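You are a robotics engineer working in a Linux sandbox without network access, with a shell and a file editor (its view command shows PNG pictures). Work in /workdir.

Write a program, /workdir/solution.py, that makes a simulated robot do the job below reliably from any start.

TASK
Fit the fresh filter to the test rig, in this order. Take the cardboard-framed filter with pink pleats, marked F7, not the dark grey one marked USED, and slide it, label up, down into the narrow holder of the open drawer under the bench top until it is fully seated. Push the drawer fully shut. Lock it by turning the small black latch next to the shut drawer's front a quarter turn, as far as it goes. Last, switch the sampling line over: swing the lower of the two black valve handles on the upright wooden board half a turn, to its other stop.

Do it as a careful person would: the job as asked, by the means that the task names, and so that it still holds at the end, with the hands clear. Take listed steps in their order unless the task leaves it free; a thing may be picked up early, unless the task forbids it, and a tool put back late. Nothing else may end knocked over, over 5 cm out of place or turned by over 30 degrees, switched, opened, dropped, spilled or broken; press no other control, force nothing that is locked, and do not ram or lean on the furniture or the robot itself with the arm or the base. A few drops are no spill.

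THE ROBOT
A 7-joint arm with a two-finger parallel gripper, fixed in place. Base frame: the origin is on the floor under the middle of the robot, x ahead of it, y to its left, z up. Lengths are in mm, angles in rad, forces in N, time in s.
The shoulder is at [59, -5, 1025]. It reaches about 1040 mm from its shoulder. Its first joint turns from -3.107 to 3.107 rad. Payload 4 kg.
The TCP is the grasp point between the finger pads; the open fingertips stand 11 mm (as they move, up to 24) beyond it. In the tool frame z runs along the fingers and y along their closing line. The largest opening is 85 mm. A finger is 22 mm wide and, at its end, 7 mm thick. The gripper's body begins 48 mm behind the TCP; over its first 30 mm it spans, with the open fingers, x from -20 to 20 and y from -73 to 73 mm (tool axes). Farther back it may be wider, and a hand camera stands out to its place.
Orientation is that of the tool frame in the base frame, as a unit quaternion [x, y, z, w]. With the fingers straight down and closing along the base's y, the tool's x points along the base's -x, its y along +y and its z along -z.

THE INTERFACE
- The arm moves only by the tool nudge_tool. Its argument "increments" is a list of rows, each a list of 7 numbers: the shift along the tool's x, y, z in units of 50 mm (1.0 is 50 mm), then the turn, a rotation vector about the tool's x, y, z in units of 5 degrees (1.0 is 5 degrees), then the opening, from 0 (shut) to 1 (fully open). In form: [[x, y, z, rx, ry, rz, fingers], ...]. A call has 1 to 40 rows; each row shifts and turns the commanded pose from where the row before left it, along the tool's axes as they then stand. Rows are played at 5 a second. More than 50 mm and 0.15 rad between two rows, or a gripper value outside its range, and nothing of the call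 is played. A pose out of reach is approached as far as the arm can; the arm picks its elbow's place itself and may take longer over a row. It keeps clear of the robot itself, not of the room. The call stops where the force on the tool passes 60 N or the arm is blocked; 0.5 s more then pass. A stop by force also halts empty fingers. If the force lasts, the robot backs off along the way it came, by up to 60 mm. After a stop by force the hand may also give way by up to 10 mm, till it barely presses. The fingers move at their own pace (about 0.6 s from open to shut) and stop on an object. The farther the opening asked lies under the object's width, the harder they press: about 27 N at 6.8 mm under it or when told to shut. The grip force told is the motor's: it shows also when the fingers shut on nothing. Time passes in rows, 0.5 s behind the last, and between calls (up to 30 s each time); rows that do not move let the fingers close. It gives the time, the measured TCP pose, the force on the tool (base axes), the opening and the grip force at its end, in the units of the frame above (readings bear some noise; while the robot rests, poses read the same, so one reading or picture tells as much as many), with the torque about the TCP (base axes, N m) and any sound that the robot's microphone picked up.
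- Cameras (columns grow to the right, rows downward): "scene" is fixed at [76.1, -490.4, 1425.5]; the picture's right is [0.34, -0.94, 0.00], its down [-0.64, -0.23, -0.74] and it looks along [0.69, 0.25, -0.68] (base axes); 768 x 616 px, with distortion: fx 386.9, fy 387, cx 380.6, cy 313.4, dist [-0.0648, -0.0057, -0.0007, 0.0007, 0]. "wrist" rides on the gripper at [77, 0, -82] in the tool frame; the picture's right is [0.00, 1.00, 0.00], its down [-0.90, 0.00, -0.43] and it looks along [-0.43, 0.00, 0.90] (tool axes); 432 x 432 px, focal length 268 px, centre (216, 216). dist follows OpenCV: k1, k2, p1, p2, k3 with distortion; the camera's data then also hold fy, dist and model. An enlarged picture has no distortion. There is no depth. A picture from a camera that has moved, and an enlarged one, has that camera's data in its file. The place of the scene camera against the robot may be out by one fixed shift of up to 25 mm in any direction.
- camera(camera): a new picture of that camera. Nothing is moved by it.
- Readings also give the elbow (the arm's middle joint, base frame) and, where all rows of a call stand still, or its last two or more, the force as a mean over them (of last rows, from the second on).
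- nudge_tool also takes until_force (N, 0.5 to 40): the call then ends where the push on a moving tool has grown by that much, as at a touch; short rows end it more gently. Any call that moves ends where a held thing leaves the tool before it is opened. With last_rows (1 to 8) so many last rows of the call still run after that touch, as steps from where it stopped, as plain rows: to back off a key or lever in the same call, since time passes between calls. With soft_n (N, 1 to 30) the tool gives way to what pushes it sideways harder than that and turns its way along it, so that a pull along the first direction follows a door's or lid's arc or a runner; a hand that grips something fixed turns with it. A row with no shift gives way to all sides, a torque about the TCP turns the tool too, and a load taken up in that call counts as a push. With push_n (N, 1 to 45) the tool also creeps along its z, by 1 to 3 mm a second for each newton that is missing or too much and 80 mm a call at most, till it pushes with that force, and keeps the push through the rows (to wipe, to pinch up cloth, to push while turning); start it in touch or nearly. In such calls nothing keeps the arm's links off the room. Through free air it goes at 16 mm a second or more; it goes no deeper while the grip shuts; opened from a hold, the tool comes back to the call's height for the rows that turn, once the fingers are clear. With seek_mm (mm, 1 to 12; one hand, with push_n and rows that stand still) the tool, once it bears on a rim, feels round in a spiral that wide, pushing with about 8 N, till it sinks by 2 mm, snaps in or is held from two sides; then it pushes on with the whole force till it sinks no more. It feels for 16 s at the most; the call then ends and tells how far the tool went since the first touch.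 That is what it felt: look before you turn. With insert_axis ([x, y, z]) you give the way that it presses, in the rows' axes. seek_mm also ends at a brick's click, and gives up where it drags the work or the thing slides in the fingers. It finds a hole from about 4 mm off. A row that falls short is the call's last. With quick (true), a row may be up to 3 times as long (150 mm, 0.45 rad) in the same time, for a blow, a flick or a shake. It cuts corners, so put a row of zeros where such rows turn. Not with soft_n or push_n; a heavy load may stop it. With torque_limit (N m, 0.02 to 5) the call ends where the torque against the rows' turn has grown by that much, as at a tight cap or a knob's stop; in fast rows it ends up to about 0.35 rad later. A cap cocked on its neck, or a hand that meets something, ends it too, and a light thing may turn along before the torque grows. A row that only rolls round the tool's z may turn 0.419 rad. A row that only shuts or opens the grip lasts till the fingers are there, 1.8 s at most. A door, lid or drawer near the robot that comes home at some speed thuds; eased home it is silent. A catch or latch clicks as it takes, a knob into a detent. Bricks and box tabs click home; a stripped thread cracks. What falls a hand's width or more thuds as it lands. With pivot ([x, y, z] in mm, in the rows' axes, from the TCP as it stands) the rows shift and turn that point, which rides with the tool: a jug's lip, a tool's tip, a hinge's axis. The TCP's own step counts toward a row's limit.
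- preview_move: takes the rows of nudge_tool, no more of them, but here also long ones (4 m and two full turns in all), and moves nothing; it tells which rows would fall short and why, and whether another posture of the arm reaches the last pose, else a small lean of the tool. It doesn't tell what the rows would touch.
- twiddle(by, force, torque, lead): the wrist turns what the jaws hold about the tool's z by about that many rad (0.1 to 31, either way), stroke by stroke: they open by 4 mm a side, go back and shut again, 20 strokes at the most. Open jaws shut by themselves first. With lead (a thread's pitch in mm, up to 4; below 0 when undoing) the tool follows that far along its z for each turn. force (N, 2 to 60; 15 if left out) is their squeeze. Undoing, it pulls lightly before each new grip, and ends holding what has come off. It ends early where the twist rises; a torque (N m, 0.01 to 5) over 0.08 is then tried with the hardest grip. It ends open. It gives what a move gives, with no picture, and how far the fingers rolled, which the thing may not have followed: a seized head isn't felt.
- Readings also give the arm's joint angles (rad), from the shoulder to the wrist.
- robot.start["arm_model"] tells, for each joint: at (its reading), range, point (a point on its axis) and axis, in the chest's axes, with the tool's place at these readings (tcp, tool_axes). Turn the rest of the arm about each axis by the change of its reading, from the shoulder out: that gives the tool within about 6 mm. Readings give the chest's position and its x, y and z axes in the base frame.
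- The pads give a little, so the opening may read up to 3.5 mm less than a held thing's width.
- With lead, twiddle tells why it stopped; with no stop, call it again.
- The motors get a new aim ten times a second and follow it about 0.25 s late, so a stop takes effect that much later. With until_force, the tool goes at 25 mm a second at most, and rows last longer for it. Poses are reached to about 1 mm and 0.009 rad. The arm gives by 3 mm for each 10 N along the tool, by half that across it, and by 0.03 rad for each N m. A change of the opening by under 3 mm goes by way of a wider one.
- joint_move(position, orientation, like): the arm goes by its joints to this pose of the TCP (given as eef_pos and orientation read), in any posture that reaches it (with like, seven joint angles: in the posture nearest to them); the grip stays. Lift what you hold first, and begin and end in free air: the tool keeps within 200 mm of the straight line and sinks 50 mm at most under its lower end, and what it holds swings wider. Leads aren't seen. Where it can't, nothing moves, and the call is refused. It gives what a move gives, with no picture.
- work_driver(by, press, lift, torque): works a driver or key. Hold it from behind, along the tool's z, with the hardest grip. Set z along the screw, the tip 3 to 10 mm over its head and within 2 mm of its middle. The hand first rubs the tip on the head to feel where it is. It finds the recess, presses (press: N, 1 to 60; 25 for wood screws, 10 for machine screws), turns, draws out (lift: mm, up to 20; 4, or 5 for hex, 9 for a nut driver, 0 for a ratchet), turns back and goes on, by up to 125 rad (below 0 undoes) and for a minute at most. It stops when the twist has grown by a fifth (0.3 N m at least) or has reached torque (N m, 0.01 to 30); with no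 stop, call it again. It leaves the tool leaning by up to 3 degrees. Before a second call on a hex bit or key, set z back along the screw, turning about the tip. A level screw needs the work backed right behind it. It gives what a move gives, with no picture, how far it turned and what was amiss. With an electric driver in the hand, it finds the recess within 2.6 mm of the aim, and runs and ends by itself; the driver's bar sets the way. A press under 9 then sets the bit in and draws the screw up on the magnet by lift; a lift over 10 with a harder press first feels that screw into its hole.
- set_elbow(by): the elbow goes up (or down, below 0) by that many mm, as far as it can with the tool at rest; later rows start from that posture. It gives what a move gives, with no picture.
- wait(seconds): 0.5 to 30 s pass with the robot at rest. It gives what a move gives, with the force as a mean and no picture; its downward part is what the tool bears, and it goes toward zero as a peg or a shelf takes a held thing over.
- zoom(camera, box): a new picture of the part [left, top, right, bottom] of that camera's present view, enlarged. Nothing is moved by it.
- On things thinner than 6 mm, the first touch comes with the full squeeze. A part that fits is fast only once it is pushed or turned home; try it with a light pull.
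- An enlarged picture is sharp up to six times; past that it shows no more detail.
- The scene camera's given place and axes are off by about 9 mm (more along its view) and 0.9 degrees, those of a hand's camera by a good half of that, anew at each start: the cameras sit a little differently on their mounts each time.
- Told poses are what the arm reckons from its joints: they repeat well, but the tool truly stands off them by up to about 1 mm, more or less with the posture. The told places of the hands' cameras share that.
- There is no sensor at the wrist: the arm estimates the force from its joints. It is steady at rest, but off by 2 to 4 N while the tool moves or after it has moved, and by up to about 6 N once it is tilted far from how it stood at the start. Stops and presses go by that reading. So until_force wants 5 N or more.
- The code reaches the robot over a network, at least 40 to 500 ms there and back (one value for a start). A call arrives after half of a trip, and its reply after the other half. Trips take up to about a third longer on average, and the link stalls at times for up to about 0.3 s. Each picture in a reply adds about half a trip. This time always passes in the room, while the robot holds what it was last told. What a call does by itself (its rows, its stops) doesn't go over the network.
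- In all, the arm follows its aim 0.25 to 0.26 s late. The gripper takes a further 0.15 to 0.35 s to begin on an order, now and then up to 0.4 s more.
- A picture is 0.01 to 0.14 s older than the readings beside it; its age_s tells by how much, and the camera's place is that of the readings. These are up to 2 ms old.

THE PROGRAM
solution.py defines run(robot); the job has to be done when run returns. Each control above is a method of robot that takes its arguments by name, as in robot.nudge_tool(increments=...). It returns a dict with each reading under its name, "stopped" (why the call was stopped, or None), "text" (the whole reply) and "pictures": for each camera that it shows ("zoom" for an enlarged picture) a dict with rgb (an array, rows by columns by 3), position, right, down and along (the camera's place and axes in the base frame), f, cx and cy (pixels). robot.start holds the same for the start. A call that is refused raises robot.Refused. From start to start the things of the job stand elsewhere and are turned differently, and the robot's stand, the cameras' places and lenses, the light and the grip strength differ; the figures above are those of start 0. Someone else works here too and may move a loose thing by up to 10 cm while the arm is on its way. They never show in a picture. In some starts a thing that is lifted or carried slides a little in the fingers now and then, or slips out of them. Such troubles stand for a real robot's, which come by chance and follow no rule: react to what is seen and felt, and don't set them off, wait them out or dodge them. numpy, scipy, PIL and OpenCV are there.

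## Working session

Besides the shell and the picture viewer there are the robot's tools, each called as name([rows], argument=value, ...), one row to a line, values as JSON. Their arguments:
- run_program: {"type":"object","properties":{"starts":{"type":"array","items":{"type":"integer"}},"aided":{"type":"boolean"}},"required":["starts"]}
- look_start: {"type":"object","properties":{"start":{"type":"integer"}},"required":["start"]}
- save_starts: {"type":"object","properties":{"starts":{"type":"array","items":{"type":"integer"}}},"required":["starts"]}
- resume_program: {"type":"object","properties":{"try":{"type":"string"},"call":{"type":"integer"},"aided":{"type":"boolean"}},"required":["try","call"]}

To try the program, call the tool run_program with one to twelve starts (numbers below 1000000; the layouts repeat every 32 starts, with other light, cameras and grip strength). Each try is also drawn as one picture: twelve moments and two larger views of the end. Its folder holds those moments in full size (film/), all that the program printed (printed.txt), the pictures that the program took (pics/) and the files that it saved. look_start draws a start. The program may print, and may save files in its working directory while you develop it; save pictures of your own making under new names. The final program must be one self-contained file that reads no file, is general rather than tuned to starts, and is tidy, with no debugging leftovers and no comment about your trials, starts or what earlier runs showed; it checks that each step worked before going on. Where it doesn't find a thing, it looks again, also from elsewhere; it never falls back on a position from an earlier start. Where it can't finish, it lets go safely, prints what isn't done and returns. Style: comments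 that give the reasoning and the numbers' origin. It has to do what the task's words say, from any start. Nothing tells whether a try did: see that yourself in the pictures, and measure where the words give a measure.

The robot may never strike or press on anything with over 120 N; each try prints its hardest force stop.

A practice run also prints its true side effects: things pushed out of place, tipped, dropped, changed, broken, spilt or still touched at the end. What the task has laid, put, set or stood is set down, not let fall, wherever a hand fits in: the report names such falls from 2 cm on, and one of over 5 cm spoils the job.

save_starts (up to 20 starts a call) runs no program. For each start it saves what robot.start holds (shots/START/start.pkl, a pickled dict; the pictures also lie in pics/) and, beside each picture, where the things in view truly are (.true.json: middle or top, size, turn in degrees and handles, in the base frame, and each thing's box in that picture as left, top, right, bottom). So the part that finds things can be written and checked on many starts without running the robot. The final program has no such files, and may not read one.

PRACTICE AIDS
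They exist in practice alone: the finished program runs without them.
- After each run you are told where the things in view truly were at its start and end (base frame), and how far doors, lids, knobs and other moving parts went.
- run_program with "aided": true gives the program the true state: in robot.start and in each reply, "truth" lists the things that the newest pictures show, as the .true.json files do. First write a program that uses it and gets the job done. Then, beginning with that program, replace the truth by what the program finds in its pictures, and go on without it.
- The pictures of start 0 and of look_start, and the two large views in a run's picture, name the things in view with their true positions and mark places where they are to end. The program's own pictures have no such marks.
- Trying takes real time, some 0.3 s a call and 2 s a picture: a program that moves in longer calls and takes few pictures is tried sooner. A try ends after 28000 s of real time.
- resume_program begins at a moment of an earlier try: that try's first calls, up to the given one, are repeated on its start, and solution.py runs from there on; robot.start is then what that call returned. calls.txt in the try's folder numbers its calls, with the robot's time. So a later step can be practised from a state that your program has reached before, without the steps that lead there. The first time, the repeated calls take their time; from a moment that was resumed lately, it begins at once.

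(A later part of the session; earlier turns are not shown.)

```bash
cd /workdir; sed -n 330,700p solution.py
```

```text
    along = view.pixels(local + 0.1 * directions @ camera[:3, :3]) - px
    normal = along[..., ::-1] * (-1, 1) / (np.linalg.norm(along, axis=-1, keepdims=True) + 1e-9)
    return px, normal, (local[..., 2] > 30) & view.sees(px)


def shown_edges(view, camera, boxes, hiders=(), gap=3):
    """The boxes' edge points that the camera has in view, thinned to lie `gap` pixels apart."""
    points, directions = box_edges(boxes, 2)
    px, _, shown = project_edges(view, camera, points, directions)
    shown &= unhidden(points, camera[:3, 3], boxes + list(hiders))
    length = np.linalg.norm(view.pixels(apply(inv(camera), points + directions)) - px, axis=1) * shown
    keep = np.diff(np.floor(np.cumsum(length) / gap), prepend=0) > 0
    return points[keep], directions[keep] * np.maximum(1, gap / length[keep, None])


def edges_on(view, camera, body, hiders):
    """The sharp edges that the picture shows on a box about the origin, as points and directions."""
    gx, gy = view.gx.mean(2), view.gy.mean(2)
    slope = np.hypot(gx, gy)
    sharp = slope - cv2.GaussianBlur(slope, (0, 0), 3) > 1  # shadows and glare have soft borders
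    thin = cv2.Canny((10 * gx).astype(np.int16), (10 * gy).astype(np.int16), 15, 30, L2gradient=True)
    _, line, stats, _ = cv2.connectedComponentsWithStats(thin * sharp)
    rows, cols = np.nonzero((line > 0) & (stats[line, cv2.CC_STAT_AREA] >= 15))  # grain gives short specks
    normal = np.column_stack([gx[rows, cols], gy[rows, cols]]) / slope[rows, cols, None]
    px = np.column_stack([cols, rows]).astype(float)
    offset, found = find_edges(view, px, normal, 1)
    px += offset[:, None] * normal
    rays, nearby = (np.column_stack([p + 0.5, np.ones(len(p))]) @ inv(view.K).T @ camera[:3, :3].T
                    for p in (px, px + 3 * normal[:, ::-1] * (-1, 1)))
    eye = camera[:3, 3]
    enter, leave = np.sort([(side * (body.half + 0.7) - eye) / rays for side in (-1, 1)], axis=0)
    # Depth is ill told on a face seen at under 15 degrees, but well along the box's own rims.
    # An edge that runs across a rim belongs to something behind the box.
    steep = np.abs(rays[np.arange(len(rays)), enter.argmax(1)]) > 0.26 * np.linalg.norm(rays, axis=1)
    rims = shown_edges(view, camera, [body], gap=1)
    rim_px, rim_normal, _ = project_edges(view, camera, *rims)
    off, nearest = KDTree(rim_px).query(px)
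    along_rim = np.abs((rim_normal[nearest] * normal).sum(1)) > 0.95
    depth = np.where(off < 5, apply(inv(camera), rims[0])[nearest, 2], enter.max(1) + 0.7)[:, None]
    points = eye + depth * rays
    keep = found & (enter.max(1) < leave.min(1)) & np.where(off < 5, along_rim, steep) & unhidden(points, eye, hiders)
    return points[keep][::3], (depth * (nearby - rays))[keep][::3]


def find_edges(view, px, normal, reach):
    """How far along its normal the picture's edge lies from each pixel, and whether there is one."""
    offsets = np.arange(-reach - 1, reach + 1.1, 0.5)
    tangent = normal[:, ::-1] * (1, -1)
    grid = (px[:, None, None] + offsets[:, None, None] * normal[:, None, None]
            + np.array([-1.5, 0, 1.5])[:, None] * tangent[:, None, None])
    gx, gy = sample(view.gx, grid).mean(2), sample(view.gy, grid).mean(2)
    across, along = (np.sqrt(((gx * d[:, None, :1] + gy * d[:, None, 1:]) ** 2).mean(2)) for d in (normal, tangent))
    before, at, after = across[:, :-2], across[:, 1:-1], across[:, 2:]
    # An edge: a peak of the slope, above the grain, that runs within 27 degrees of the model's.
    peak = (at >= before) & (at > after) & (at > 1.5) & (at > 2 * along[:, 1:-1])
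    merit = peak * np.sqrt(at) * np.exp(-(offsets[1:-1] / reach) ** 2)
    pick = np.arange(len(px)), merit.argmax(1)
    fine = 0.25 * (before[pick] - after[pick]) / np.minimum(before[pick] - 2 * at[pick] + after[pick], -1e-6)
    return offsets[1:-1][pick[1]] + fine, peak[pick]


BINS = 12  # edge directions, 15 degrees apart


def edge_maps(view, slack, sided=False):
    """For each direction, how well an edge runs within `slack` pixels; if `sided`, with its light side one way.
    The local mean is taken off, so that cables and other clutter, which have edges everywhere, count for nothing."""
    maps = []
    for angle in np.arange(BINS * (1 + sided)) * np.pi / BINS:
        c, s = float(np.cos(angle)), float(np.sin(angle))
        rise = view.gx * c + view.gy * s
        across, along = (np.sqrt((g * g).mean(2)) for g in (rise, view.gy * c - view.gx * s))
        edge = np.tanh(np.maximum((rise.mean(2) if sided else across) - 3 * along - 0.5, 0) / 2) * view.usable
        edge = cv2.dilate(edge, cv2.getStructuringElement(cv2.MORPH_ELLIPSE, (2 * slack - 1, 2 * slack - 1)))
        edge = cv2.GaussianBlur(edge, (0, 0), slack / 2)
        maps.append((edge - cv2.blur(edge, (10 * slack + 11,) * 2)) * view.usable)
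    return np.pad(maps, ((0, 0), (1, 1), (1, 1)))


def matches(view, maps, cameras, points, directions):
    """For each pose of the camera, how many pixels of the model's edges fall on edges of the picture.
    `directions` are as long as the stretch that each point stands for."""
    out, cameras = [], cameras.reshape(-1, 4, 4)
    for some in np.array_split(cameras, len(cameras) * len(points) // 200000 + 1):
        turn, eye = some[:, :3, :3], some[:, None, :3, 3]
        local = (points - eye) @ turn
        px = view.pixels(local)
        along = view.pixels(local + 0.1 * directions @ turn) - px
        bins = np.rint(np.arctan2(-along[..., 0], along[..., 1]) * BINS / np.pi).astype(int) % len(maps)
        col, row = (np.rint(px[..., k].clip(-1, maps.shape[2 - k] - 2)).astype(int) + 1 for k in (0, 1))
        worth = maps[bins, row, col] * 10 * np.hypot(along[..., 0], along[..., 1]) * (local[..., 2] > 30)
        out.append(worth.sum(1))
    return np.concatenate(out)


def on_floor(xs, ys, yaws, z=0.0):
    """Upright poses on a grid, as an array [x, y, yaw, 4, 4]."""
    x, y, yaw = np.meshgrid(xs, ys, yaws, indexing="ij")
    T = np.tile(np.eye(4), (*x.shape, 1, 1))
    T[..., 0, 0], T[..., 0, 1], T[..., 1, 0], T[..., 1, 1] = np.cos(yaw), -np.sin(yaw), np.sin(yaw), np.cos(yaw)
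    T[..., 0, 3], T[..., 1, 3], T[..., 2, 3] = x, y, z
    return T


def peaks(score, poses, cells, count):
    """The best poses of a grid that are so many cells from any better one, each with its score."""
    score = score.reshape(poses.shape[:3])
    tops = score == maximum_filter(score, 2 * np.array(cells) + 1, mode=("nearest", "nearest", "wrap"))
    order = np.argsort(-score[tops])[:count]
    return list(zip(poses[tops][order], score[tops][order]))


Sight = namedtuple("Sight", "view camera points directions")  # camera(unknowns) is its pose in the points' frame


def fit(sights, spread, reaches, start=None):
    """The unknowns, `spread` about zero beforehand, that lay the model's edges on those of the pictures:
    robust Gauss-Newton, looking for edges within ever fewer pixels.
    Also gives, for each sight, how many edge points were in view and the share that found an edge."""
    spread = np.array(spread, float)
    x = np.zeros(len(spread)) if start is None else np.array(start, float)
    for reach in reaches:
        slopes, misses, tally = [], [], []
        for s in sights:
            px, normal, inside = project_edges(s.view, s.camera(x), s.points, s.directions)
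            points, px, normal = s.points[inside], px[inside], normal[inside]
            miss, found = find_edges(s.view, px, normal, reach)
            moves = [s.view.pixels(apply(inv(s.camera(x + d)), points)) - px for d in np.diag(spread / 100)]
            slopes.append(100 * (np.array(moves) * normal).sum(2).T[found])
            misses.append(miss[found])
            tally.append((len(points), (found & (np.abs(miss) < 1.2)).sum() / max(1, len(points))))
        J, miss, step = np.vstack(slopes), np.concatenate(misses), np.zeros(len(x))
        for _ in range(4):
            # Neighbours on one edge err together, so a point counts as good to 3 pixels only.
            weight = 1 / (1 + ((miss - J @ step) / (0.35 * reach)) ** 2) ** 2 / 3 ** 2
            step = np.linalg.solve(J.T * weight @ J + np.eye(len(x)), J.T * weight @ miss - x / spread)
        x = x + step * spread
    return x, np.array(tally)


# ---------------------------------------------------------------- moving

class Arm:
    """Plans and makes moves. Poses are given in the rig's frame, `self.rig` in the base frame."""

    def __init__(self, robot):
        self.robot = robot
        self.model = Model(robot.start)
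        self.rig = np.eye(4)
        self.random = np.random.default_rng(0)
        self.grip = 85.0  # the opening last asked for
        self.note(robot.start)

    def note(self, reply):
        self.reply = reply
        self.q = np.array(reply["joint angles"])
        self.in_base = pose(reply["eef_pos"], Rotation.from_quat(reply["orientation"]).as_matrix())
        self.opening = reply["opening"]
        return reply

    @property
    def tool(self):
        return inv(self.rig) @ self.in_base

    @property
    def force(self):
        return self.rig[:3, :3].T @ self.reply["contact_force"]

    def clearance(self, q, boxes, hand=None):
        """The least gap of each posture's links (and hand) to the boxes and to the robot itself."""
        T, links = self.model.links(q)
        boxes = moved(self.rig, boxes) + STAND
        gap = distance_to(boxes, links).min(1) - LINK
        # The hand as two balls against the upper arm and the column under the shoulder.
        balls = (T @ np.array([[0, 0, -10, 1], [15, 0, -110, 1]]).T)[:, :3].transpose(0, 2, 1)
        column = np.broadcast_to(self.model.points[0] + np.outer([-100, 0, 100], Z), (len(q), 3, 3))
        own = np.concatenate([links[:, :7], column], 1)
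        gap = np.minimum(gap, np.linalg.norm(balls[:, :, None] - own[:, None], axis=-1).min((1, 2)) - LINK - 85)
        return gap if hand is None else np.minimum(gap, hand_gap(T, hand, boxes))

    def postures(self, course, boxes, seeds=None):
        """Postures from which the tool can follow the course of poses, best first, with their costs."""
        model = self.model
        if seeds is None:
            # Around the present posture and anywhere, but with the upper arm leaning forward.
            low = np.where(np.arange(7) == 1, -0.3, model.low)
            seeds = np.vstack([self.q, self.q + self.random.normal(0, 0.5, (23, 7)),
                               self.random.uniform(low, model.high, (120, 7))])
        q, there = model.solve(self.rig @ course[0], seeds, 40)
        q = first = q[there]
        cost = np.abs(q - self.q).max(1) + 0.3 * np.abs(q - self.q).sum(1)
        worst = np.zeros(len(q))
        for T in filled(course, 40, 0.2):
            if not len(q):
                break
            before = q
            q, there = model.solve(self.rig @ T, q, 6)
            slack = np.minimum(q - model.low, model.high - q).min(1)
            gap = self.clearance(q, boxes)
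            # Shun joint stops, a stretched elbow or straight wrist (joints race there), and near things.
            worst = np.maximum(worst, 25 * np.maximum(0.3 - slack, 0) + 10 * np.maximum(0.5 - q[:, 3], 0)
                               + 10 * np.maximum(0.3 - np.abs(q[:, 5]), 0) + 0.1 * np.maximum(60 - gap, 0))
            keep = there & (slack > 0.06) & (gap > 15) & (np.abs(q - before).max(1) < 0.6)
            q, first, cost, worst = q[keep], first[keep], cost[keep], worst[keep]
        order = np.argsort(cost + worst)
        return (cost + worst)[order], first[order]

    def within_reach(self, course):
        """A quick test: the wrist, 310 mm behind the TCP, stays 265 to 728 mm from the shoulder."""
        wrists = (self.rig @ np.array(course) @ [0, 0, -310, 1])[:, :3]
        spans = np.linalg.norm(wrists - self.model.points[1], axis=1)
        return 265 < spans.min() and spans.max() < 728

    def choose(self, options, boxes, tries=8):
        """The best of the options (cost, course, ...), and the postures that suit it; or None."""
        best, lowest = None, np.inf
        for option in sorted(options, key=lambda option: option[0]):
            if option[0] + 1.5 > lowest or (best and tries <= 0):
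                break
            tries -= 1
            costs, postures = self.postures(option[1], boxes)
            if len(costs) and option[0] + costs[0] < lowest:
                best, lowest = (option, postures), option[0] + costs[0]
        return best

    def route(self, goal, boxes):
        """Postures on a free way to the goal: straight if possible, else by two random trees."""
        hand = hand_spheres(self.opening)
        ends = np.array([self.q, goal])
        places, gaps = self.model.forward(ends)[0][:, :3, 3], self.clearance(ends, boxes, hand)

        def free(a, b):
            # 30 mm of room, except close to an end that has less.
            steps = np.linspace(a, b, int(np.abs(b - a).sum() / 0.06) + 2)
            gone = np.linalg.norm(self.model.forward(steps)[0][:, None, :3, 3] - places, axis=2)
            return (self.clearance(steps, boxes, hand) > np.minimum(30, (gaps - 3 + 0.1 * gone).min(1))).all()

        trees = [[[self.q]], [[goal]]]  # each node is the chain of postures from its root
        way = [self.q, goal] if free(self.q, goal) else None
        for k in range(1000):
            if way:
                break
            grow, other = trees[k % 2], trees[1 - k % 2]
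            target = self.q + (goal - self.q) * self.random.uniform(size=7) + self.random.normal(0, 0.3 + k / 400, 7)
            target = np.clip(target, self.model.low + 0.15, self.model.high - 0.15)
            chain = min(grow, key=lambda c: np.linalg.norm(c[-1] - target))
            new = chain[-1] + (target - chain[-1]) * min(1, 0.7 / np.linalg.norm(target - chain[-1]))
            if free(chain[-1], new):
                grow.append(chain + [new])
                meet = min(other, key=lambda c: np.linalg.norm(c[-1] - new))
                if free(new, meet[-1]):
                    way = (chain + [new] + meet[::-1])[::-1 if k % 2 else 1]
        if not way:
            return None
        short, at = [way[0]], 0
        while at < len(way) - 1:
            at = next(k for k in range(len(way) - 1, at, -1) if k == at + 1 or free(way[at], way[k]))
            short.append(way[at])
        return short

    def hops(self, a, b):
        """Split a joint move until the tool's way is nearly straight: then the robot takes it as it is."""
        p = self.model.forward(np.linspace(a, b, 9))[0][:, :3, 3]
        bulge = np.linalg.norm(p - np.linspace(p[0], p[-1], 9), axis=1).max()
        if bulge < 50 and p[:, 2].min() > p[[0, -1], 2].min() - 25:
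            return [b]
        return self.hops(a, (a + b) / 2) + self.hops((a + b) / 2, b)

    def travel(self, way, goal):
        """Go by the joints through these postures; the last is for the tool's pose `goal`."""
        stops = [q for a, b in zip(way, way[1:]) for q in self.hops(a, b)]
        for q in stops:
            T = self.rig @ goal if q is stops[-1] else self.model.forward(q[None])[0][0]
            self.note(self.robot.joint_move(position=T[:3, 3].tolist(), like=q.tolist(),
                                            orientation=Rotation.from_matrix(T[:3, :3]).as_quat().tolist()))
            if self.reply["stopped"]:
                raise Trouble("the arm was stopped on its way: " + self.reply["stopped"])

    def go(self, options, boxes, passed=()):
        """Travel to the start of the best of the options, in a posture that suits its whole course, and give
        that option; None if there is none. The course may touch the `passed` boxes, the way there may not."""
        for _ in range(5):
            best = self.choose(options, boxes)
            if best is None:
                return None
            option, postures = best
            way = next(filter(None, (self.route(q, boxes + list(passed)) for q in postures[:2])), None)
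            if way:
                with suppress(self.robot.Refused):
                    self.travel(way, option[1][0])
                    return option
            options = [other for other in options if other is not option]
        return None

    def move(self, *course, step=30.0, angle=0.12, rest=0, **options):
        """Straight moves through the poses, `step` mm a row at most. Tells why it was stopped, if it was."""
        rows, at = [], self.tool
        for goal in course:
            for T in between(at, goal, step, angle):
                by = inv(at) @ T
                rows.append([*(by[:3, 3] / 50), *(rotvec(by) / np.radians(5)), self.grip / 85])
                at = T
        rows += [[0] * 6 + [self.grip / 85]] * rest
        for k in range(0, len(rows), 40):
            self.note(self.robot.nudge_tool(increments=np.array(rows[k:k + 40], float).tolist(), **options))
            if self.reply["stopped"]:
                return self.reply["stopped"]
        return None

    def glide(self, *course, **options):
        """A move that should meet nothing."""
        stopped = self.move(*course, **options)
        if stopped or apart(self.tool, course[-1]) > 8:
            raise Trouble("a move didn't get there: " + (stopped or "it is out of reach"))

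    def fingers(self, opening):
        if opening != self.grip:
            self.grip = float(opening)
            self.move(rest=2)

    def look(self, camera="wrist", reply=None, holding=False):
        """A picture, with the robot's own parts blanked out; but what is held is in front of the fingers."""
        reply = reply or self.robot.camera(camera=camera)
        hand = hand_spheres(self.opening)
        parts = moved_spheres(self.in_base, hand)
        if camera == "wrist":
            parts = parts[(hand[:, 0] < 30) & (not holding)]
        else:
            links = self.model.links(self.q[None])[1][0]
            parts = np.vstack([parts, np.column_stack([links, np.full(len(links), LINK)])])
        return View(reply["pictures"][camera], camera == "wrist", parts)


def hand_gap(poses, spheres, boxes):
    """The least gap to the boxes of the spheres, carried by the tool, at each of its poses."""
    poses = np.asarray(poses)
    centres = spheres[:, :3] @ poses[:, :3, :3].transpose(0, 2, 1) + poses[:, None, :3, 3]
    return (distance_to(boxes, centres) - spheres[:, 3]).min(1)


# The wrist camera in the tool frame, from the robot's data.
EYE = pose((77, 0, -82), np.array([[0, 1, 0], [-0.9029, 0, -0.4299], [-0.4299, 0, 0.9029]]).T)


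def looking(eye, target, up):
    """The tool's pose that puts the wrist camera at the eye, aimed at the target."""
    along = np.subtract(target, eye)
    return aim(eye, along, np.cross(along, up)) @ inv(EYE)


# ---------------------------------------------------------------- finding things

# How far the cameras sit off their told poses (three shifts, three turns).
SCENE_SPREAD = [13, 13, 16, 0.011, 0.011, 0.011]
WRIST_SPREAD = [4, 4, 5, 0.007, 0.007, 0.007]


def small(x):
    """A correction: three shifts and three turns."""
    return pose(x[:3], x[3:6])


def level(x):
    """A correction on a level surface: two shifts and a turn."""
    return pose((x[0], x[1], 0), Z * x[2])


def front_edges(boxes, spacing):
    """The edges that show from anywhere before the bench and above it."""
    points, directions = box_edges(boxes, spacing)
    shown = np.all([unhidden(points, np.array([x, -700, 1400.0]), boxes) for x in (-700, 300)], 0)
```

```bash
cd /workdir; sed -n 700,1030p solution.py
```

```text
    shown = np.all([unhidden(points, np.array([x, -700, 1400.0]), boxes) for x in (-700, 300)], 0)
    return points[shown], directions[shown]


def best_fit(view, spread, found):
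    """Of the best-scoring stands (poses of the base in the rig's frame, with the camera's height error),
    the one that fits best once refined: the rig's pose, the camera's in the rig's frame, and the tally."""
    fits = []
    for stand, _ in sorted(found, key=lambda pair: -pair[1])[:6]:
        rig = inv(shifted(stand, -stand[2, 3] * Z))
        sight = Sight(view, lambda x: inv(rig @ level(x[6:])) @ view.told @ small(x),
                      *shown_edges(view, stand @ view.told, LANDMARKS))
        x, tally = fit([sight], spread + [60, 60, 0.05], (6, 5, 4, 3, 3, 2, 2),
                       start=[*(stand[2, 3] * view.told[2, :3]), 0, 0, 0, 0, 0, 0])
        fits.append((rig @ level(x[6:]), sight.camera(x), tally[0]))
    return max(fits, key=lambda f: f[2].prod())


def rig_from_afar(view, spread):
    """Seek the rig in a wide picture: the robot may face any way, from any place where it could reach the drawer."""
    maps = edge_maps(view, 3)
    whole = front_edges(BENCH + [BOARD, FRONT] + HOLDER[:1], 20)
    points, directions = front_edges(BENCH, 30)
    long = (np.abs(directions[:, 0]) > 1) & (points[:, 2] > 800)

    def best(stands, model, cells, count):
        return peaks(matches(view, maps, stands @ view.told, *model), stands, cells, count)

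    # The bench's long edges tell the heading and the distance; all else then tells the place along it.
    # The camera's errors in height and tilt add up to as much as 35 mm, so its height is searched too.
    found = []
    for z in (-32, -16, 0, 16, 32):
        for T, _ in best(on_floor([-400], np.arange(-1000, -150, 10), np.radians(np.arange(360)), z),
                         (points[long], directions[long]), (0, 2, 2), 4):
            found += best(on_floor(np.arange(-1100, 700, 10), T[1, 3] + np.arange(-10, 11, 10),
                                   rotvec(T)[2] + np.radians((-0.7, 0, 0.7)), z), whole, (4, 2, 2), 2)
    return best_fit(view, spread, found)


def rig_from_near(view, rough):
    """Seek the rig in a wrist picture, within 60 mm and 2.4 degrees of its rough pose."""
    model = shown_edges(view, inv(rough) @ view.told, LANDMARKS, gap=10)
    maps, found = edge_maps(view, 3), []
    shifts, turns = np.arange(-60, 61, 4), np.radians(np.linspace(-2.4, 2.4, 7))
    for z in (-10, 0, 10):
        stands = on_floor(shifts, shifts, turns, z) @ inv(rough)
        found += peaks(matches(view, maps, stands @ view.told, *model), stands, (2, 2, 3), 3)
    return best_fit(view, WRIST_SPREAD, found)


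LABEL_PIXEL = 1.5  # mm


def label(width, *strokes):
    """The ink on a filter's top: pen strokes over an arrow. The points are mm (right, down) from the
    top's middle, as measured in a close picture; it is drawn at 4 pixels a mm and then shrunk."""
    arrow = (-13, 19.3), (3, 19.3), (3, 14.7), (12.3, 23.2), (3, 31.7), (3, 27.1), (-13, 27.1)
    arrow, *strokes = ((195 + 4 * np.array(line)).astype(np.int32) for line in (arrow, *strokes))
    ink = cv2.polylines(cv2.fillPoly(np.zeros((390, 390), np.uint8), [arrow], 255), strokes, False, 255, int(4 * width))
    return cv2.GaussianBlur(cv2.resize(ink, (65, 65), interpolation=cv2.INTER_AREA).astype(np.float32), (0, 0), 0.8)


LABELS = {"F7": label(2.8, [(-12, 3), (-12, -12), (-3, -12)], [(-12, -3.7), (-3, -3.7)],
                      [(2, -12), (10.4, -12), (6, -3), (4.8, 3)]),
          "USED": label(1.1, [(-13, -8.3), (-13, -1.7), (-8.5, -1.7), (-8.5, -8.3)],
                        [(-1.5, -8.3), (-6, -8.3), (-6, -5.5), (-1.5, -4.5), (-1.5, -1.7), (-6, -1.7)],
                        [(5.5, -8.3), (1, -8.3), (1, -5), (5, -5), (1, -5), (1, -1.7), (5.5, -1.7)],
                        [(7.7, -8.3), (7.7, -1.7), (12.5, -2.5), (12.5, -7.5), (7.7, -8.3)])}
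LABEL_PATCH = np.pad(np.ones((55, 21), np.float32), ((4, 6), (22, 22)))  # the label and blank card round it
LETTERS = np.s_[20:38, 22:43]


def ink_in(rgb, seen):
    """Ink is what is darker than all round it within 6 mm; glare only pales it, so its depth is capped."""
    grey = cv2.GaussianBlur(np.where(seen, 16 * np.sqrt(rgb.mean(2)), 255), (0, 0), 0.5)
    paper = cv2.morphologyEx(grey, cv2.MORPH_CLOSE, np.ones((9, 9), np.uint8))
    return np.tanh(3 * (paper - grey) / (paper + 10))


def label_likeness(dark, seen, yaw):
    """For each label, turned by `yaw` degrees, its normalised correlation with the ink at every place."""
    turn = cv2.getRotationMatrix2D((32, 32), yaw - 90.0, 1)
    patch, *inks = (cv2.warpAffine(a, turn, a.shape) for a in (LABEL_PATCH, *LABELS.values()))
    patch /= patch.sum()
    variance = np.abs(cv2.filter2D(dark * dark, -1, patch) - cv2.filter2D(dark, -1, patch) ** 2)
    # Four fifths of the label must be in view; the constant keeps faint grain from scoring.
    scale = (cv2.filter2D(seen, -1, patch) > 0.8) / np.sqrt(variance + 0.05 ** 2)
    inks = [ink - (ink * patch).sum() for ink in inks]
    return [scale * cv2.filter2D(dark, -1, ink * patch / np.sqrt((ink * ink * patch).sum())) for ink in inks]


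def letter_likeness(dark, col, row, yaw, text):
    """The same for the letters alone, at one place."""
    upright = cv2.getRotationMatrix2D((float(col), float(row)), 90.0 - yaw, 1)
    upright[:, 2] += 32 - col, 32 - row
    letters = cv2.warpAffine(dark, upright, (65, 65))[LETTERS]
    return cv2.matchTemplate(letters, LABELS[text][LETTERS], cv2.TM_CCOEFF_NORMED).max()


class Eyes:
    """Keeps the rig's pose (arm.rig) and the wrist camera's true seat up to date with the pictures so far."""

    def __init__(self, arm, pairs):
        """The pairs are (view, the camera's pose as that view alone tells it)."""
        self.arm = arm
        self.rough = arm.rig
        self.spread = np.array(WRIST_SPREAD + [40, 40, 0.04])
        self.sights = []

        def misfit(x):
            errors = [inv(alone) @ self.camera(view, x) for view, alone in pairs]
            return np.concatenate([x / self.spread] + [[*E[:3, 3], *(300 * rotvec(E))] for E in errors])

        # Corrections to the camera's seat (six) and to the rig's rough pose (three).
        self.x = least_squares(misfit, np.zeros(9), x_scale=self.spread).x
        self.learn([view for view, _ in pairs])

    def camera(self, view, x=None):
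        """Where the picture was taken from, in the rig's frame."""
        x = self.x if x is None else x
        return inv(self.rough @ level(x[6:])) @ view.told @ small(x)

    def learn(self, views):
        self.sights += [Sight(view, partial(self.camera, view), *shown_edges(view, self.camera(view), LANDMARKS))
                        for view in views]
        self.x, _ = fit(self.sights, self.spread, (4, 3, 2, 2), self.x)
        self.arm.rig = self.rough @ level(self.x[6:])

    def track(self, view, edges, at, free, spread):
        """The pose, near `at`, of a thing with these edges, and the share of them that were seen there.
        `free` turns the unknowns into a correction of that pose."""
        camera = self.camera(view)
        x, tally = fit([Sight(view, lambda x: inv(at @ free(x)) @ camera, *edges)], spread, (6, 4, 3, 2, 2))
        return at @ free(x), tally[0, 1] * (tally[0, 0] >= 20)

    def refine(self, view, parts, at, free, spread, hiders=()):
        """The same for a thing made of boxes."""
        edges = shown_edges(view, inv(at) @ self.camera(view), parts, moved(inv(at), hiders))
        return self.track(view, edges, at, free, spread)

    def labels(self, view, x0, x1, y0, y1, z):
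        """Upright filters with their tops at height z, found by their labels, which stand out far better
        than cream card on a white bench: {text: pose}."""
        xs, ys = np.arange(x0 - 50, x1 + 50, LABEL_PIXEL), np.arange(y1 + 50, y0 - 50, -LABEL_PIXEL)
        px = view.pixels(apply(inv(self.camera(view)), np.stack(np.broadcast_arrays(xs, ys[:, None], z), -1)))
        seen = view.sees(px).astype(np.float32)
        dark = ink_in(sample(view.rgb, px), seen)
        yaws = np.arange(0, 360, 5)
        likeness, found = np.array([label_likeness(dark, seen, yaw) for yaw in yaws]), {}
        best = maximum_filter(likeness.max((0, 1)), 15)
        for k, text in enumerate(LABELS):
            wins = likeness[:, k] * (likeness[:, k] == best)
            turn, row, col = np.unravel_index(wins.argmax(), wins.shape)
            at = pose((xs[col], ys[row], z - 50), Z * np.radians(yaws[turn]))
            at, share = self.refine(view, FILTER_PARTS, at, level, (2, 2, 0.04))
            # Both labels have the arrow, which is most of their ink. So the letters must match by themselves too,
            # and a filter's edges must lie round them.
            if wins.max() > 0.7 and letter_likeness(dark, col, row, yaws[turn], text) > 0.5 and share > 0.35:
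                found[text] = at
        return found

    def in_hand(self, view, edges, tool, last):
        """The pose in the tool's frame of a held thing with these edges, or None if they don't show.
        Between flat pads it can only slide along the tool's x and z and pitch about its y."""
        camera = self.camera(view)
        # The holder's post may stand right before the lens; its place is good to 1.5 mm.
        hiders = [Box(b.pose, b.half + 2) for b in HOLDER] + moved(tool, [PALM])
        shown = unhidden(apply(tool @ last, edges[0]), camera[:3, 3], hiders)
        if shown.mean() < 0.5:
            return last
        edges = [a[shown] for a in edges]
        on_end = tool @ pose(turn=X * np.pi / 2)  # stands a level grid in that plane
        steps = np.linspace(-30, 30, 41)          # mm, and degrees
        places = on_end @ on_floor(steps, steps, np.radians(steps)) @ inv(on_end) @ tool @ last
        few = (a[::shown.sum() // 120 + 1] for a in edges)
        score = matches(view, edge_maps(view, 5, sided=True), inv(places) @ camera, *few)
        fits = []
        # The fingers also give sideways by about a millimetre, which is four pixels so near.
        for T, y in itertools.product([tool @ last] + [T for T, _ in peaks(score, places, (1, 1, 1), 3)], (-1, 0, 1)):
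            at, share = self.track(view, edges, T @ pose(y * Y), small, (5, 0.5, 5, 0.002, 0.08, 0.002))
            # A slide has to show clearly: it must explain a tenth more of the edges than staying put.
            fits.append((share - 0.1 * (apart(at, tool @ last) > 3), at))
        share, at = max(fits, key=lambda pair: pair[0])
        return inv(tool) @ at if share > 0.4 else None

    def turn_of(self, view, handle):
        """By how much the handle stands turned, or None if it doesn't show."""
        angles = np.linspace(-0.1, 1.1, 73) * handle.stop
        turns = np.array([turned(np.eye(4), handle.centre, Y * a) for a in angles])
        best = matches(view, edge_maps(view, 3), inv(turns) @ self.camera(view), *box_edges(handle.parts, 4)).argmax()
        at, share = self.refine(view, handle.parts, turns[best],
                                lambda x: turned(pose(x[:3]), handle.centre, Y * x[3]), (1.5, 1.5, 1.5, 0.05))
        return angles[best] + rotvec(inv(turns[best]) @ at)[1] if share > 0.3 else None

# ---------------------------------------------------------------- ways to do the steps
# Each function lists the ways that keep the hand clear, as (cost, course of tool poses, ...).

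STRADDLE = 52.0  # opening round the 36 mm filter: 8 mm to spare a side
FILTER_SPHERES = np.array([(x, y, z, 9) for x in np.linspace(-51, 51, 9) for y in (-9, 9) for z in (-41, -14, 14, 41)])


def crowding(gap):
    """The cost of passing things closely."""
    return 0.3 * max(0.0, 16 - gap)


def viewpoints(arm, target, distances, heights, boxes, room, askew=0.0):
    """Ways to look at the target from before the bench, `heights` degrees above it, with the camera rolled
    any way. `askew` is the cost of a roll that puts the fingers beside the target, not under or over it."""
    hand, ways = hand_spheres(85), []
    for far, height, side, roll in itertools.product(distances, heights, range(-75, 76, 25), range(0, 360, 45)):
        eye = apply(pose(target, Z * np.radians(side)) @ pose(turn=-X * np.radians(height)), -far * Y)
        T = looking(eye, target, Z) @ EYE @ pose(turn=Z * np.radians(roll)) @ inv(EYE)
        if arm.within_reach([T]) and hand_gap([T], hand, boxes)[0] > room:
            # The first of the distances and heights are the best; a short way there counts too.
            ways.append((abs(far - distances[0]) / 80 + abs(height - heights[0]) / 20 + abs(side) / 50
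                         + askew * (roll % 180 > 0) + 0.5 * np.linalg.norm(rotvec(inv(arm.tool) @ T)), [T]))
    return ways


def grips():
    """Tool poses in the filter's frame, with costs. Only its 36 mm side fits the fingers, so the
    freedom is where along the top they take it, and how far they slant in the filter's plane."""
    for slant, along, facing in itertools.product(range(-75, 76, 15), range(-45, 46, 15), (1, -1)):
        back = np.array([np.sin(np.radians(slant)), 0, np.cos(np.radians(slant))])
        grip = aim((along, 0, 34), -back, facing * X)  # the 37 mm pads lie wholly on the frame
        # The camera should look well down on the label, to see the filter slide.
        blind = max(0, 110 - (grip @ EYE)[2, 3]) / 20
        if slant * along >= 0:
            yield abs(slant) / 15 + (along / 22) ** 2 + blind, grip


def insertion(grip, seat):
    """Tool poses that bring the filter down: over the post, beside it (12 mm off), over the end walls, home."""
    return [shifted(seat, by) @ grip for by in ((0, 12, 175), (0, 12, 55), (0, 0, 52), (0, 0, 0))]


def swing(A, B, long_way):
    """Upright poses of the filter from A to B (both left out), turning either way round."""
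    angle = rotvec(inv(A) @ B)[2]
    angle -= long_way * np.copysign(2 * np.pi, angle)
    return [shifted(A @ pose(turn=Z * angle * k), (B - A)[:3, 3] * k) for k in (0.25, 0.5, 0.75)], abs(angle)


def pickups(arm, at, others, cost, grip):
    """Ways to take the filter standing at `at`: ready, astride, shut, lifted. Where the hand can't stand
    in the filter's plane, the far finger first tips it a little; it would only topple at 20 degrees."""
    hand = hand_spheres(STRADDLE)
    for lean in np.radians((0, 8, -8, 14, -14, 18, -18)):
        tipped = at @ turned(np.eye(4), (0, -18 * np.sign(lean), -50), X * lean)
        shut = tipped @ grip
        astride = pose((at @ grip)[:3, 3], shut[:3, :3])
        course = [astride @ pose((0, 0, -90)), astride, shut, shifted(shut, 20 * Z)]
        if arm.within_reach(course):
            gap = hand_gap(filled(course, 15, 1), hand, ROOM + CONTROLS + others).min()
            if gap > 4:
                yield cost + 10 * abs(lean) + 400 * lean ** 4 + crowding(gap), course


def carries(arm, lifted, grip, goal, others):
    """Ways from the lifted filter to the filter's pose `goal`, which is clear of the bench's things:
    straight out to the bench's edge, low or else over the other filter, and turning only there."""
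    held = lifted @ inv(grip)
    load = np.vstack([hand_spheres(36), moved_spheres(inv(grip), FILTER_SPHERES)])
    upright = aim(held[:3, 3], Z, held[:3, 0])
    for rise, aside, long_way in itertools.product((0, 110), (0, 60, -60), (0, 1)):
        out = shifted(upright, (aside, -40 - upright[1, 3], rise))
        above = shifted(goal, (out - goal)[2, 3] * Z)
        turn, angle = swing(out, above, long_way)
        course = [T @ grip for T in [shifted(held, rise * Z), out, *turn, above]]
        if angle < 4.5 and arm.within_reach(course):
            gap = hand_gap(filled([lifted] + course, 15, 0.15), load, ROOM + CONTROLS + others).min()
            if gap > 3:
                yield rise / 60 + abs(aside) / 60 + 0.3 * angle + crowding(gap), course


def filter_ways(arm, at, others):
    """Ways to take the filter and seat it with one grip: (cost, whole course, grip)."""
    hand, ways = hand_spheres(STRADDLE), []
    for cost, grip in grips():
        taken = sorted(pickups(arm, at, others, cost, grip), key=lambda way: way[0])[:2]
        for seat in (SEAT, SEAT @ pose(turn=Z * np.pi)) if taken else ():
            down = insertion(grip, seat)
            gap = hand_gap(filled(down, 15, 1), hand, ROOM + DRAWER + others).min()
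            if gap > 6 and arm.within_reach(down):
                ways += [(c + crowding(gap), course, grip, seat) for c, course in taken]
    return [(cost + more, course + carry + insertion(grip, seat), grip)
            for cost, course, grip, seat in sorted(ways, key=lambda way: way[0])[:24]
            for more, carry in sorted(carries(arm, course[-1], grip, seat, others), key=lambda way: way[0])[:2]]


def push_ways(arm, slid):
    """Ways to push the drawer home from `slid` mm in, with the shut fingertips on its front beside the pull.
    When the front is close to the robot, the hand may start steep or askew and straighten towards the apron."""
    hand, ways = hand_spheres(0), []
    tips = np.array([(x, y, fingertip(0)) for x in (-10, 10) for y in (-7, 7)])
    yaws = (0, 0), (20, 20), (-20, -20), (40, 40), (-40, 0)
    for first, last, (yaw, last_yaw), side in itertools.product((30, 45, 60, 75), (30, 45), yaws, (1, -1)):
        poses = []
        for y, pitch, turn in np.linspace((slid, first, yaw), (TRAVEL, last, last_yaw), 5):
            T = pose(turn=-Z * np.radians(turn)) @ pose(turn=-X * np.radians(pitch)) @ aim((0, 0, 0), Y, side * Z)
            ends = apply(T, tips)
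            leading = ends[ends[:, 1] > ends[:, 1].max() - 0.1].mean(0)
            poses.append(shifted(T, (-103 if yaw > 0 else -46, FRONT_Y + y, 800) - leading))
        course = [shifted(poses[0], (0, -25, 60)), shifted(poses[0], -25 * Y), *poses, shifted(poses[-1], -90 * Y)]
        gap = min(hand_gap(course, hand, ROOM + CONTROLS).min(),
                  hand_gap(poses[:1], hand, moved(pose(slid * Y), [PULL]))[0],
                  hand_gap(poses[-1:], hand, moved(pose(TRAVEL * Y), [PULL]))[0])
        if first >= last and gap > 4 and arm.within_reach(course):
            ways.append(((first - last + abs(yaw) + abs(yaw - last_yaw)) / 20 + crowding(gap + 4), course))
    return ways


def twist_ways(arm, handle, start, end, boxes):
    """Ways to pinch a flat handle on its axis and turn it from `start` to `end` rad. The hand may slant
    in the plane of the pads; at the edge of its reach, that slant may even change on the way."""
    hand, ways = hand_spheres(handle.width + 14), []
    axis = pose(handle.centre, -X * handle.dip)
    back = pose((0, 0, 7 - fingertip(handle.width)))  # the fingertips reach 7 mm past the handle's middle
    slants = np.radians((0, 12, -12, 24, -24))
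    for side, first, last in itertools.product((1, -1), slants, slants):
        square = aim((0, 0, 0), Y, side * X)
        arc = [axis @ pose(turn=Y * angle) @ square @ pose(turn=Y * slant) @ back
               for angle, slant in np.linspace((start, first), (end, last), 13)]
        way_in, way_out = ([shifted(T, by) for by in handle.way_in] for T in (arc[0], arc[-1]))
        course = way_in + arc + way_out[::-1]
        if arm.within_reach(course):
            gap = hand_gap(filled(course, 20, 0.3), hand, boxes).min()
            if gap > 4:
                ways.append((5 * (abs(first) + abs(last)) + 15 * abs(last - first) + crowding(gap), course))
    return ways
```

```bash
cd /workdir; sed -n 1030,1360p solution.py
```

```text
    return ways


# ---------------------------------------------------------------- the job

class Mishap(Trouble):
    """The filter was missed, lost or wouldn't go in; it is worth taking it anew."""


class Job:
    def __init__(self, robot):
        self.arm = Arm(robot)
        self.eyes = None
        self.drawer = DRAWER
        self.others = [ANY_FILTER]  # the used filter; until the bench is searched, all its places
        # While the filter is held: its pose in the tool's frame, its edges, and its poses from bench to seat.
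        self.held = self.edges = self.course = None
        self.way_out = ()  # the tool's way back from the filter's place on the bench

    @property
    def things(self):
        return ROOM + CONTROLS + self.drawer + self.others

    def views(self, ways, count):
        """Wrist pictures from up to so many different ones of the viewpoints."""
        arm = self.arm
        for _ in range(count):
            # Over the bench, rise first, so that the way may keep above wherever a filter could stand.
            hand = hand_spheres(85)
            if hand_gap([arm.tool], hand, [ANY_FILTER])[0] < 20:
                lowest = (apply(arm.tool, hand[:, :3])[:, 2] - hand[:, 3]).min()
                arm.move(shifted(arm.tool, (BENCH_TOP + 135 - lowest) * Z), step=5, until_force=10)
            arm.fingers(85)
            if not arm.go(ways, self.things, [ANY_FILTER]):
                return
            ways = [way for way in ways if apart(way[1][0], arm.tool) > 100]
            yield arm.look()

    def holder_ways(self):
        # 70 mm of room is twice the error of the rig's rough pose.
        return viewpoints(self.arm, SEAT[:3, 3], (340, 420, 280), (62, 77, 50), self.things, 70)

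    def bench_ways(self, x):
        return viewpoints(self.arm, (x, 100, 950), (400, 480), (50, 62, 38), self.things + [ANY_FILTER], 50, 1.5)

    def find_rig(self):
        """Roughly from afar, then to a millimetre from two close views. They differ in roll by a quarter
        turn or more, which tells an error in the wrist camera's seat from one in the rig's place."""
        arm = self.arm
        view = arm.look("scene", reply=arm.robot.start)
        for camera in ("scene", "wrist", "scene", None):
            rough, _, (points, share) = rig_from_afar(view, WRIST_SPREAD if view.on_hand else SCENE_SPREAD)
            if points * share > 250 and share > 0.55:
                break
            if camera is None:
                raise Trouble("the test rig isn't to be seen")
            # Up is free even in an unknown room; it clears the scene camera's view and widens the hand's.
            arm.move(shifted(arm.tool, 80 * Z))
            view = arm.look(camera)
        arm.rig, pairs = rough, []
        while len(pairs) < 2:
            ways = [way for way in self.holder_ways()
                    if all(unit(way[1][0][:2, 1]) @ unit(camera[:2, 0]) < 0.1 for _, camera in pairs)]
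            for view in self.views(ways, 3):
                rig, camera, (points, share) = rig_from_near(view, arm.rig)
                if points > 300 and share > 0.6:
                    arm.rig = rig
                    pairs.append((view, camera))
                    break
            else:
                raise Trouble("the drawer's holder isn't to be seen")
        self.eyes = Eyes(arm, pairs)

    def note_filters(self, view):
        """Keep track of the used filter, and give the fresh one's pose if it is in the view."""
        found = self.eyes.labels(view, -560, 480, 10, 210, BENCH_TOP + 100)
        if "USED" in found:
            self.others = moved(found["USED"], [FILTER])
        return found.get("F7")

    def find_filter(self):
        """Look along the bench, from more places while either filter is missing."""
        at = None
        for x in (-200, 100, -60, -380, 280):
            for view in self.views(self.bench_ways(x), 1):
                self.eyes.learn([view])
                seen = self.note_filters(view)
                at = at if seen is None else seen
            if at is not None and all(other is not ANY_FILTER for other in self.others):
                break
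        if at is None:
            raise Trouble("no filter marked F7 stands on the bench")
        self.others = [other for other in self.others if other is not ANY_FILTER]
        return at

    def approach_filter(self):
        """Bring the hand before the fresh filter. Gives its pose, the tool's course to the seat, and the grip."""
        arm, at, blind = self.arm, None, []
        for _ in range(8):
            if at is None:
                at = self.find_filter()
            arm.fingers(STRADDLE)
            ways = [way for way in filter_ways(arm, at, self.others) if all(apart(way[1][0], T) > 20 for T in blind)]
            way = arm.go(ways, self.things, moved(at, [FILTER]))
            if way is None:
                raise Trouble("the arm has no way to take the filter to the holder")
            # Things may have been moved meanwhile: go on only if they stand as was planned for.
            planned, others = at, self.others
            at = self.note_filters(arm.look())
            if at is None:
                blind.append(arm.tool)
            elif apart(at, planned) < 6 and all(apart(a.pose, b.pose) < 10 for a, b in zip(others, self.others)):
                _, course, grip = way
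                return at, [at @ inv(planned) @ T for T in course[:4]] + course[4:], grip
        raise Trouble("the filter wouldn't stay where it was seen")

    def take_filter(self):
        arm = self.arm
        at, (ready, astride, *course), grip = self.approach_filter()
        self.course, self.way_out = [T @ inv(grip) for T in course], (astride, ready)
        # A last look from just over it. So near, the label may be out of view; then touch has to tell.
        stopped = arm.move(astride @ pose(-45 * Z), step=5, until_force=10)
        seen = self.note_filters(arm.look())
        if stopped or (seen is not None and apart(seen, at) > 8):
            self.let_go(ready)
            raise Mishap("the filter was moved")
        if not arm.move(astride, course[0], step=5, until_force=10):
            arm.fingers(0)
        if not 30 < arm.opening < 42:
            self.let_go(*self.way_out)
            raise Mishap("the fingers missed the filter")
        # The pads square the filter up. How it looks now, still on the bench, shows any later slide.
        T = inv(arm.tool) @ self.course[0]
        self.held = aim(*(T[:3, k] * (1, 0, 1) for k in (3, 2, 0)))
        view = arm.look(holding=True)
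        self.edges = edges_on(view, inv(arm.tool @ self.held) @ self.eyes.camera(view), FILTER,
                              moved(inv(self.held), [PALM]))
        self.carry(self.course[1], step=10)
        if apart(self.held, inv(grip)) > 10:
            raise Mishap("the filter slid in the fingers")

    def measure_hold(self):
        """See how the filter sits in the fingers now. Tells whether it showed there."""
        arm = self.arm
        if arm.opening < 20:
            self.held = None
            return False
        held = self.eyes.in_hand(arm.look(holding=True), self.edges, arm.tool, self.held)
        self.held = self.held if held is None else held
        return held is not None

    def carry(self, *places, **options):
        """Take the held filter through these poses of its own, and see how it sits then."""
        stopped = self.arm.move(*(T @ inv(self.held) for T in places), **options)
        if not self.measure_hold():
            raise Mishap("the filter slipped in the fingers, or out of them")
        if stopped:
            raise Mishap("the filter was stopped on its way: " + stopped)

    def lower(self, by):
        """Lower the filter till it bears on something. 8 N is just over the force reading's error."""
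        self.arm.move(shifted(self.arm.tool, -by * Z), step=4, until_force=8)

    def seat_filter(self):
        arm = self.arm
        _, _, *way, high, beside, over, seat = self.course
        self.carry(*way, high)
        down = filled(insertion(inv(self.held), seat), 15, 1)
        if hand_gap(down, hand_spheres(STRADDLE), ROOM + DRAWER + self.others).min() < 0:
            raise Mishap("the filter slid so far that the hand has no room at the holder")
        self.carry(beside, step=20)
        # The holder leaves 3 mm all round. If the filter stops on its rim, try again a little aside.
        for aside in ((0, 0), (0, 0), (2.5, 0), (-2.5, 0), (0, 2.5), (0, -2.5)):
            goal = shifted(over, (*aside, 0))
            for _ in range(3):
                self.carry(goal, step=10)
                if apart(arm.tool @ self.held, goal) < 2:
                    break
            self.lower((goal - seat)[2, 3] + 8)
            if proud(arm.tool @ self.held) < 4:
                return
            self.carry(shifted(arm.tool @ self.held, (goal - arm.tool @ self.held)[2, 3] * Z), step=10)
        raise Mishap("the filter won't go down into the holder")

    def put_back(self):
        """Retrace the held filter's way in short legs, seeing after each how it sits, and stand it on the bench."""
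        arm = self.arm
        way = filled(self.course[1:], 20, 0.12)
        back = way[:np.argmin([apart(T, arm.tool @ self.held) for T in way])][::-1]
        for k in range(0, len(back), 8):
            arm.glide(*(T @ inv(self.held) for T in back[k:k + 8]))
            self.measure_hold()
            if self.held is None:
                return
        self.lower((arm.tool @ self.held - self.course[0])[2, 3] + 8)
        self.let_go(*self.way_out)

    def let_go(self, *way):
        """Open the fingers and feel the way out through these poses."""
        self.arm.fingers(STRADDLE)
        self.held = None
        self.arm.move(*way, step=5, until_force=10)

    def filter_is_seated(self):
        """Look at the holder: from here, else from two more places."""
        for view in itertools.chain([self.arm.look()], self.views(self.holder_ways(), 2)):
            at = self.eyes.labels(view, -76, -56, -130, -105, SEAT[2, 3] + 50).get("F7")
            if at is not None:
                at, _ = self.eyes.refine(view, FILTER_PARTS, at, small, (3, 3, 6, 0.02, 0.05, 0.02), HOLDER)
                if proud(at) < 6:
                    return True
        return False

    def fit_filter(self):
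        self.find_rig()
        why = "the filter doesn't show seated in the holder"
        for _ in range(5):
            try:
                self.take_filter()
                self.seat_filter()
            except Mishap as mishap:
                why = str(mishap)
                if self.held is not None:
                    self.put_back()
            if np.linalg.norm((self.arm.tool - SEAT)[:2, 3]) < 100:
                self.let_go(shifted(self.arm.tool, 110 * Z))
                if self.filter_is_seated():
                    self.drawer = DRAWER + moved(SEAT, [FILTER])
                    return
        raise Trouble(why)

    def shut_drawer(self):
        arm, slid, loaded = self.arm, 0, self.drawer
        arm.fingers(0)
        for _ in range(3):
            way = arm.go(push_ways(arm, slid), ROOM + CONTROLS + self.others, self.drawer)
            if way is None:
                raise Trouble("the arm has no way to push the drawer")
            _, before, *push, home, _ = way[1]
            arm.glide(before, step=20)
            # The runners take about 5 N; much more means that something is caught. The end is eased home.
            if not arm.move(*push, shifted(home, -12 * Y), step=12, until_force=20):
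                arm.move(shifted(home, 10 * Y), step=1, until_force=15)
            slid = min(TRAVEL, TRAVEL + (arm.tool - home)[1, 3])
            arm.move(shifted(arm.tool, -min(90, 25 + slid) * Y))
            felt = pose(slid * Y)
            seen, share = self.eyes.refine(arm.look(), [FRONT], felt, pose, (1, 5, 1), ROOM[:1])
            self.drawer = moved(felt, loaded)
            # Touch and sight are each good to about 3 mm.
            if slid > TRAVEL - 6 and share > 0.5 and seen[1, 3] > TRAVEL - 6:
                return
        raise Trouble("the drawer won't shut")

    def turn_seen(self, handle, view):
        """How far the handle stands turned: as this view shows it, else one of two more."""
        ways = viewpoints(self.arm, handle.centre, (240, 320), (20, 35), self.things, 30)
        for view in itertools.chain([view], self.views(ways, 2)):
            angle = self.eyes.turn_of(view, handle)
            if angle is not None:
                return angle
        raise Trouble("the %s isn't to be seen" % handle.name)

    def twist(self, handle, start, end):
        """Pinch a handle, turn it to its stop, let go, and see where it stands."""
        arm, boxes = self.arm, ROOM + self.drawer + self.others
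        onward = np.sign(end - start)
        for _ in range(3):
            arm.fingers(handle.width + 14)
            way = arm.go(twist_ways(arm, handle, start, end, boxes), boxes, CONTROLS)
            if way is None:
                raise Trouble("the arm has no way to turn the " + handle.name)
            far, near, *arc, off, away = way[1]
            arm.glide(near, step=20)
            if not arm.move(arc[0], step=5, until_force=15):
                arm.fingers(0)
            if abs(arm.opening - handle.width) < 5:
                # Arm and pads give by up to 0.15 rad, so the hand goes on a little until the stop is felt.
                if not arm.move(*arc[1:-1], torque_limit=1.0):
                    arm.move(turned(arc[-1], handle.centre, 0.2 * onward * Y), angle=0.03, torque_limit=0.6)
            arm.fingers(handle.width + 14)
            # Straight off the handle, then along the planned way out from the nearer end of the turn.
            last = min((arc[0], arc[-1]), key=partial(apart, arm.tool))
            arm.glide(shifted(arm.tool, handle.way_in[1]), step=10)
            arm.glide(shifted(last, handle.way_in[0]))
            start = self.turn_seen(handle, arm.look())
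            if onward * (end - start) < 0.12:  # what the sight of so small a thing is good to
                return
        raise Trouble("the %s won't turn to its stop" % handle.name)

    def lock_drawer(self):
        self.twist(LATCH, 0, LATCH.stop)

    def switch_valve(self):
        # The hand has to go low over the bench, so see first where the used filter stands now.
        view = next(self.views(self.bench_ways(-200), 1), None) or self.arm.look()
        self.note_filters(view)
        start = VALVE.stop * round(self.turn_seen(VALVE, view) / VALVE.stop)
        self.twist(VALVE, start, VALVE.stop - start)
        # Leave the hand well clear of the handles.
        self.arm.go([(up / 100, [shifted(self.arm.tool, (0, up - 180, up))]) for up in (60, 90, 120)], self.things)

    def give_up(self):
        """Let go safely: a held filter only once it stands on the bench again."""
        if self.held is not None:
            self.put_back()
        else:
            self.arm.fingers(max(self.arm.grip, 40))
            self.arm.move(self.arm.tool @ pose((0, 0, -40)), step=5, until_force=10)


def proud(at):
    """By how much the higher end of a filter at this pose stands above its seat."""
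    return apply(at, [(-60, 0, 0), (60, 0, 0)])[:, 2].max() - SEAT[2, 3]


def run(robot):
    job = Job(robot)
    steps = {"fitting the filter": job.fit_filter, "shutting the drawer": job.shut_drawer,
             "locking it": job.lock_drawer, "switching the valve": job.switch_valve}
    for name, step in list(steps.items()):
        try:
            step()
        except Exception as why:  # whatever it is, the hand mustn't be left holding or pressing something
            with suppress(Exception):
                job.give_up()
            print("Stopped: %s. Not done: %s." % (why, ", ".join(steps)))
            if job.held is not None:
                print("The filter couldn't be set down and is still held.")
            return
        del steps[name]
    print("The filter is seated, the drawer shut and locked, and the valve switched.")
```

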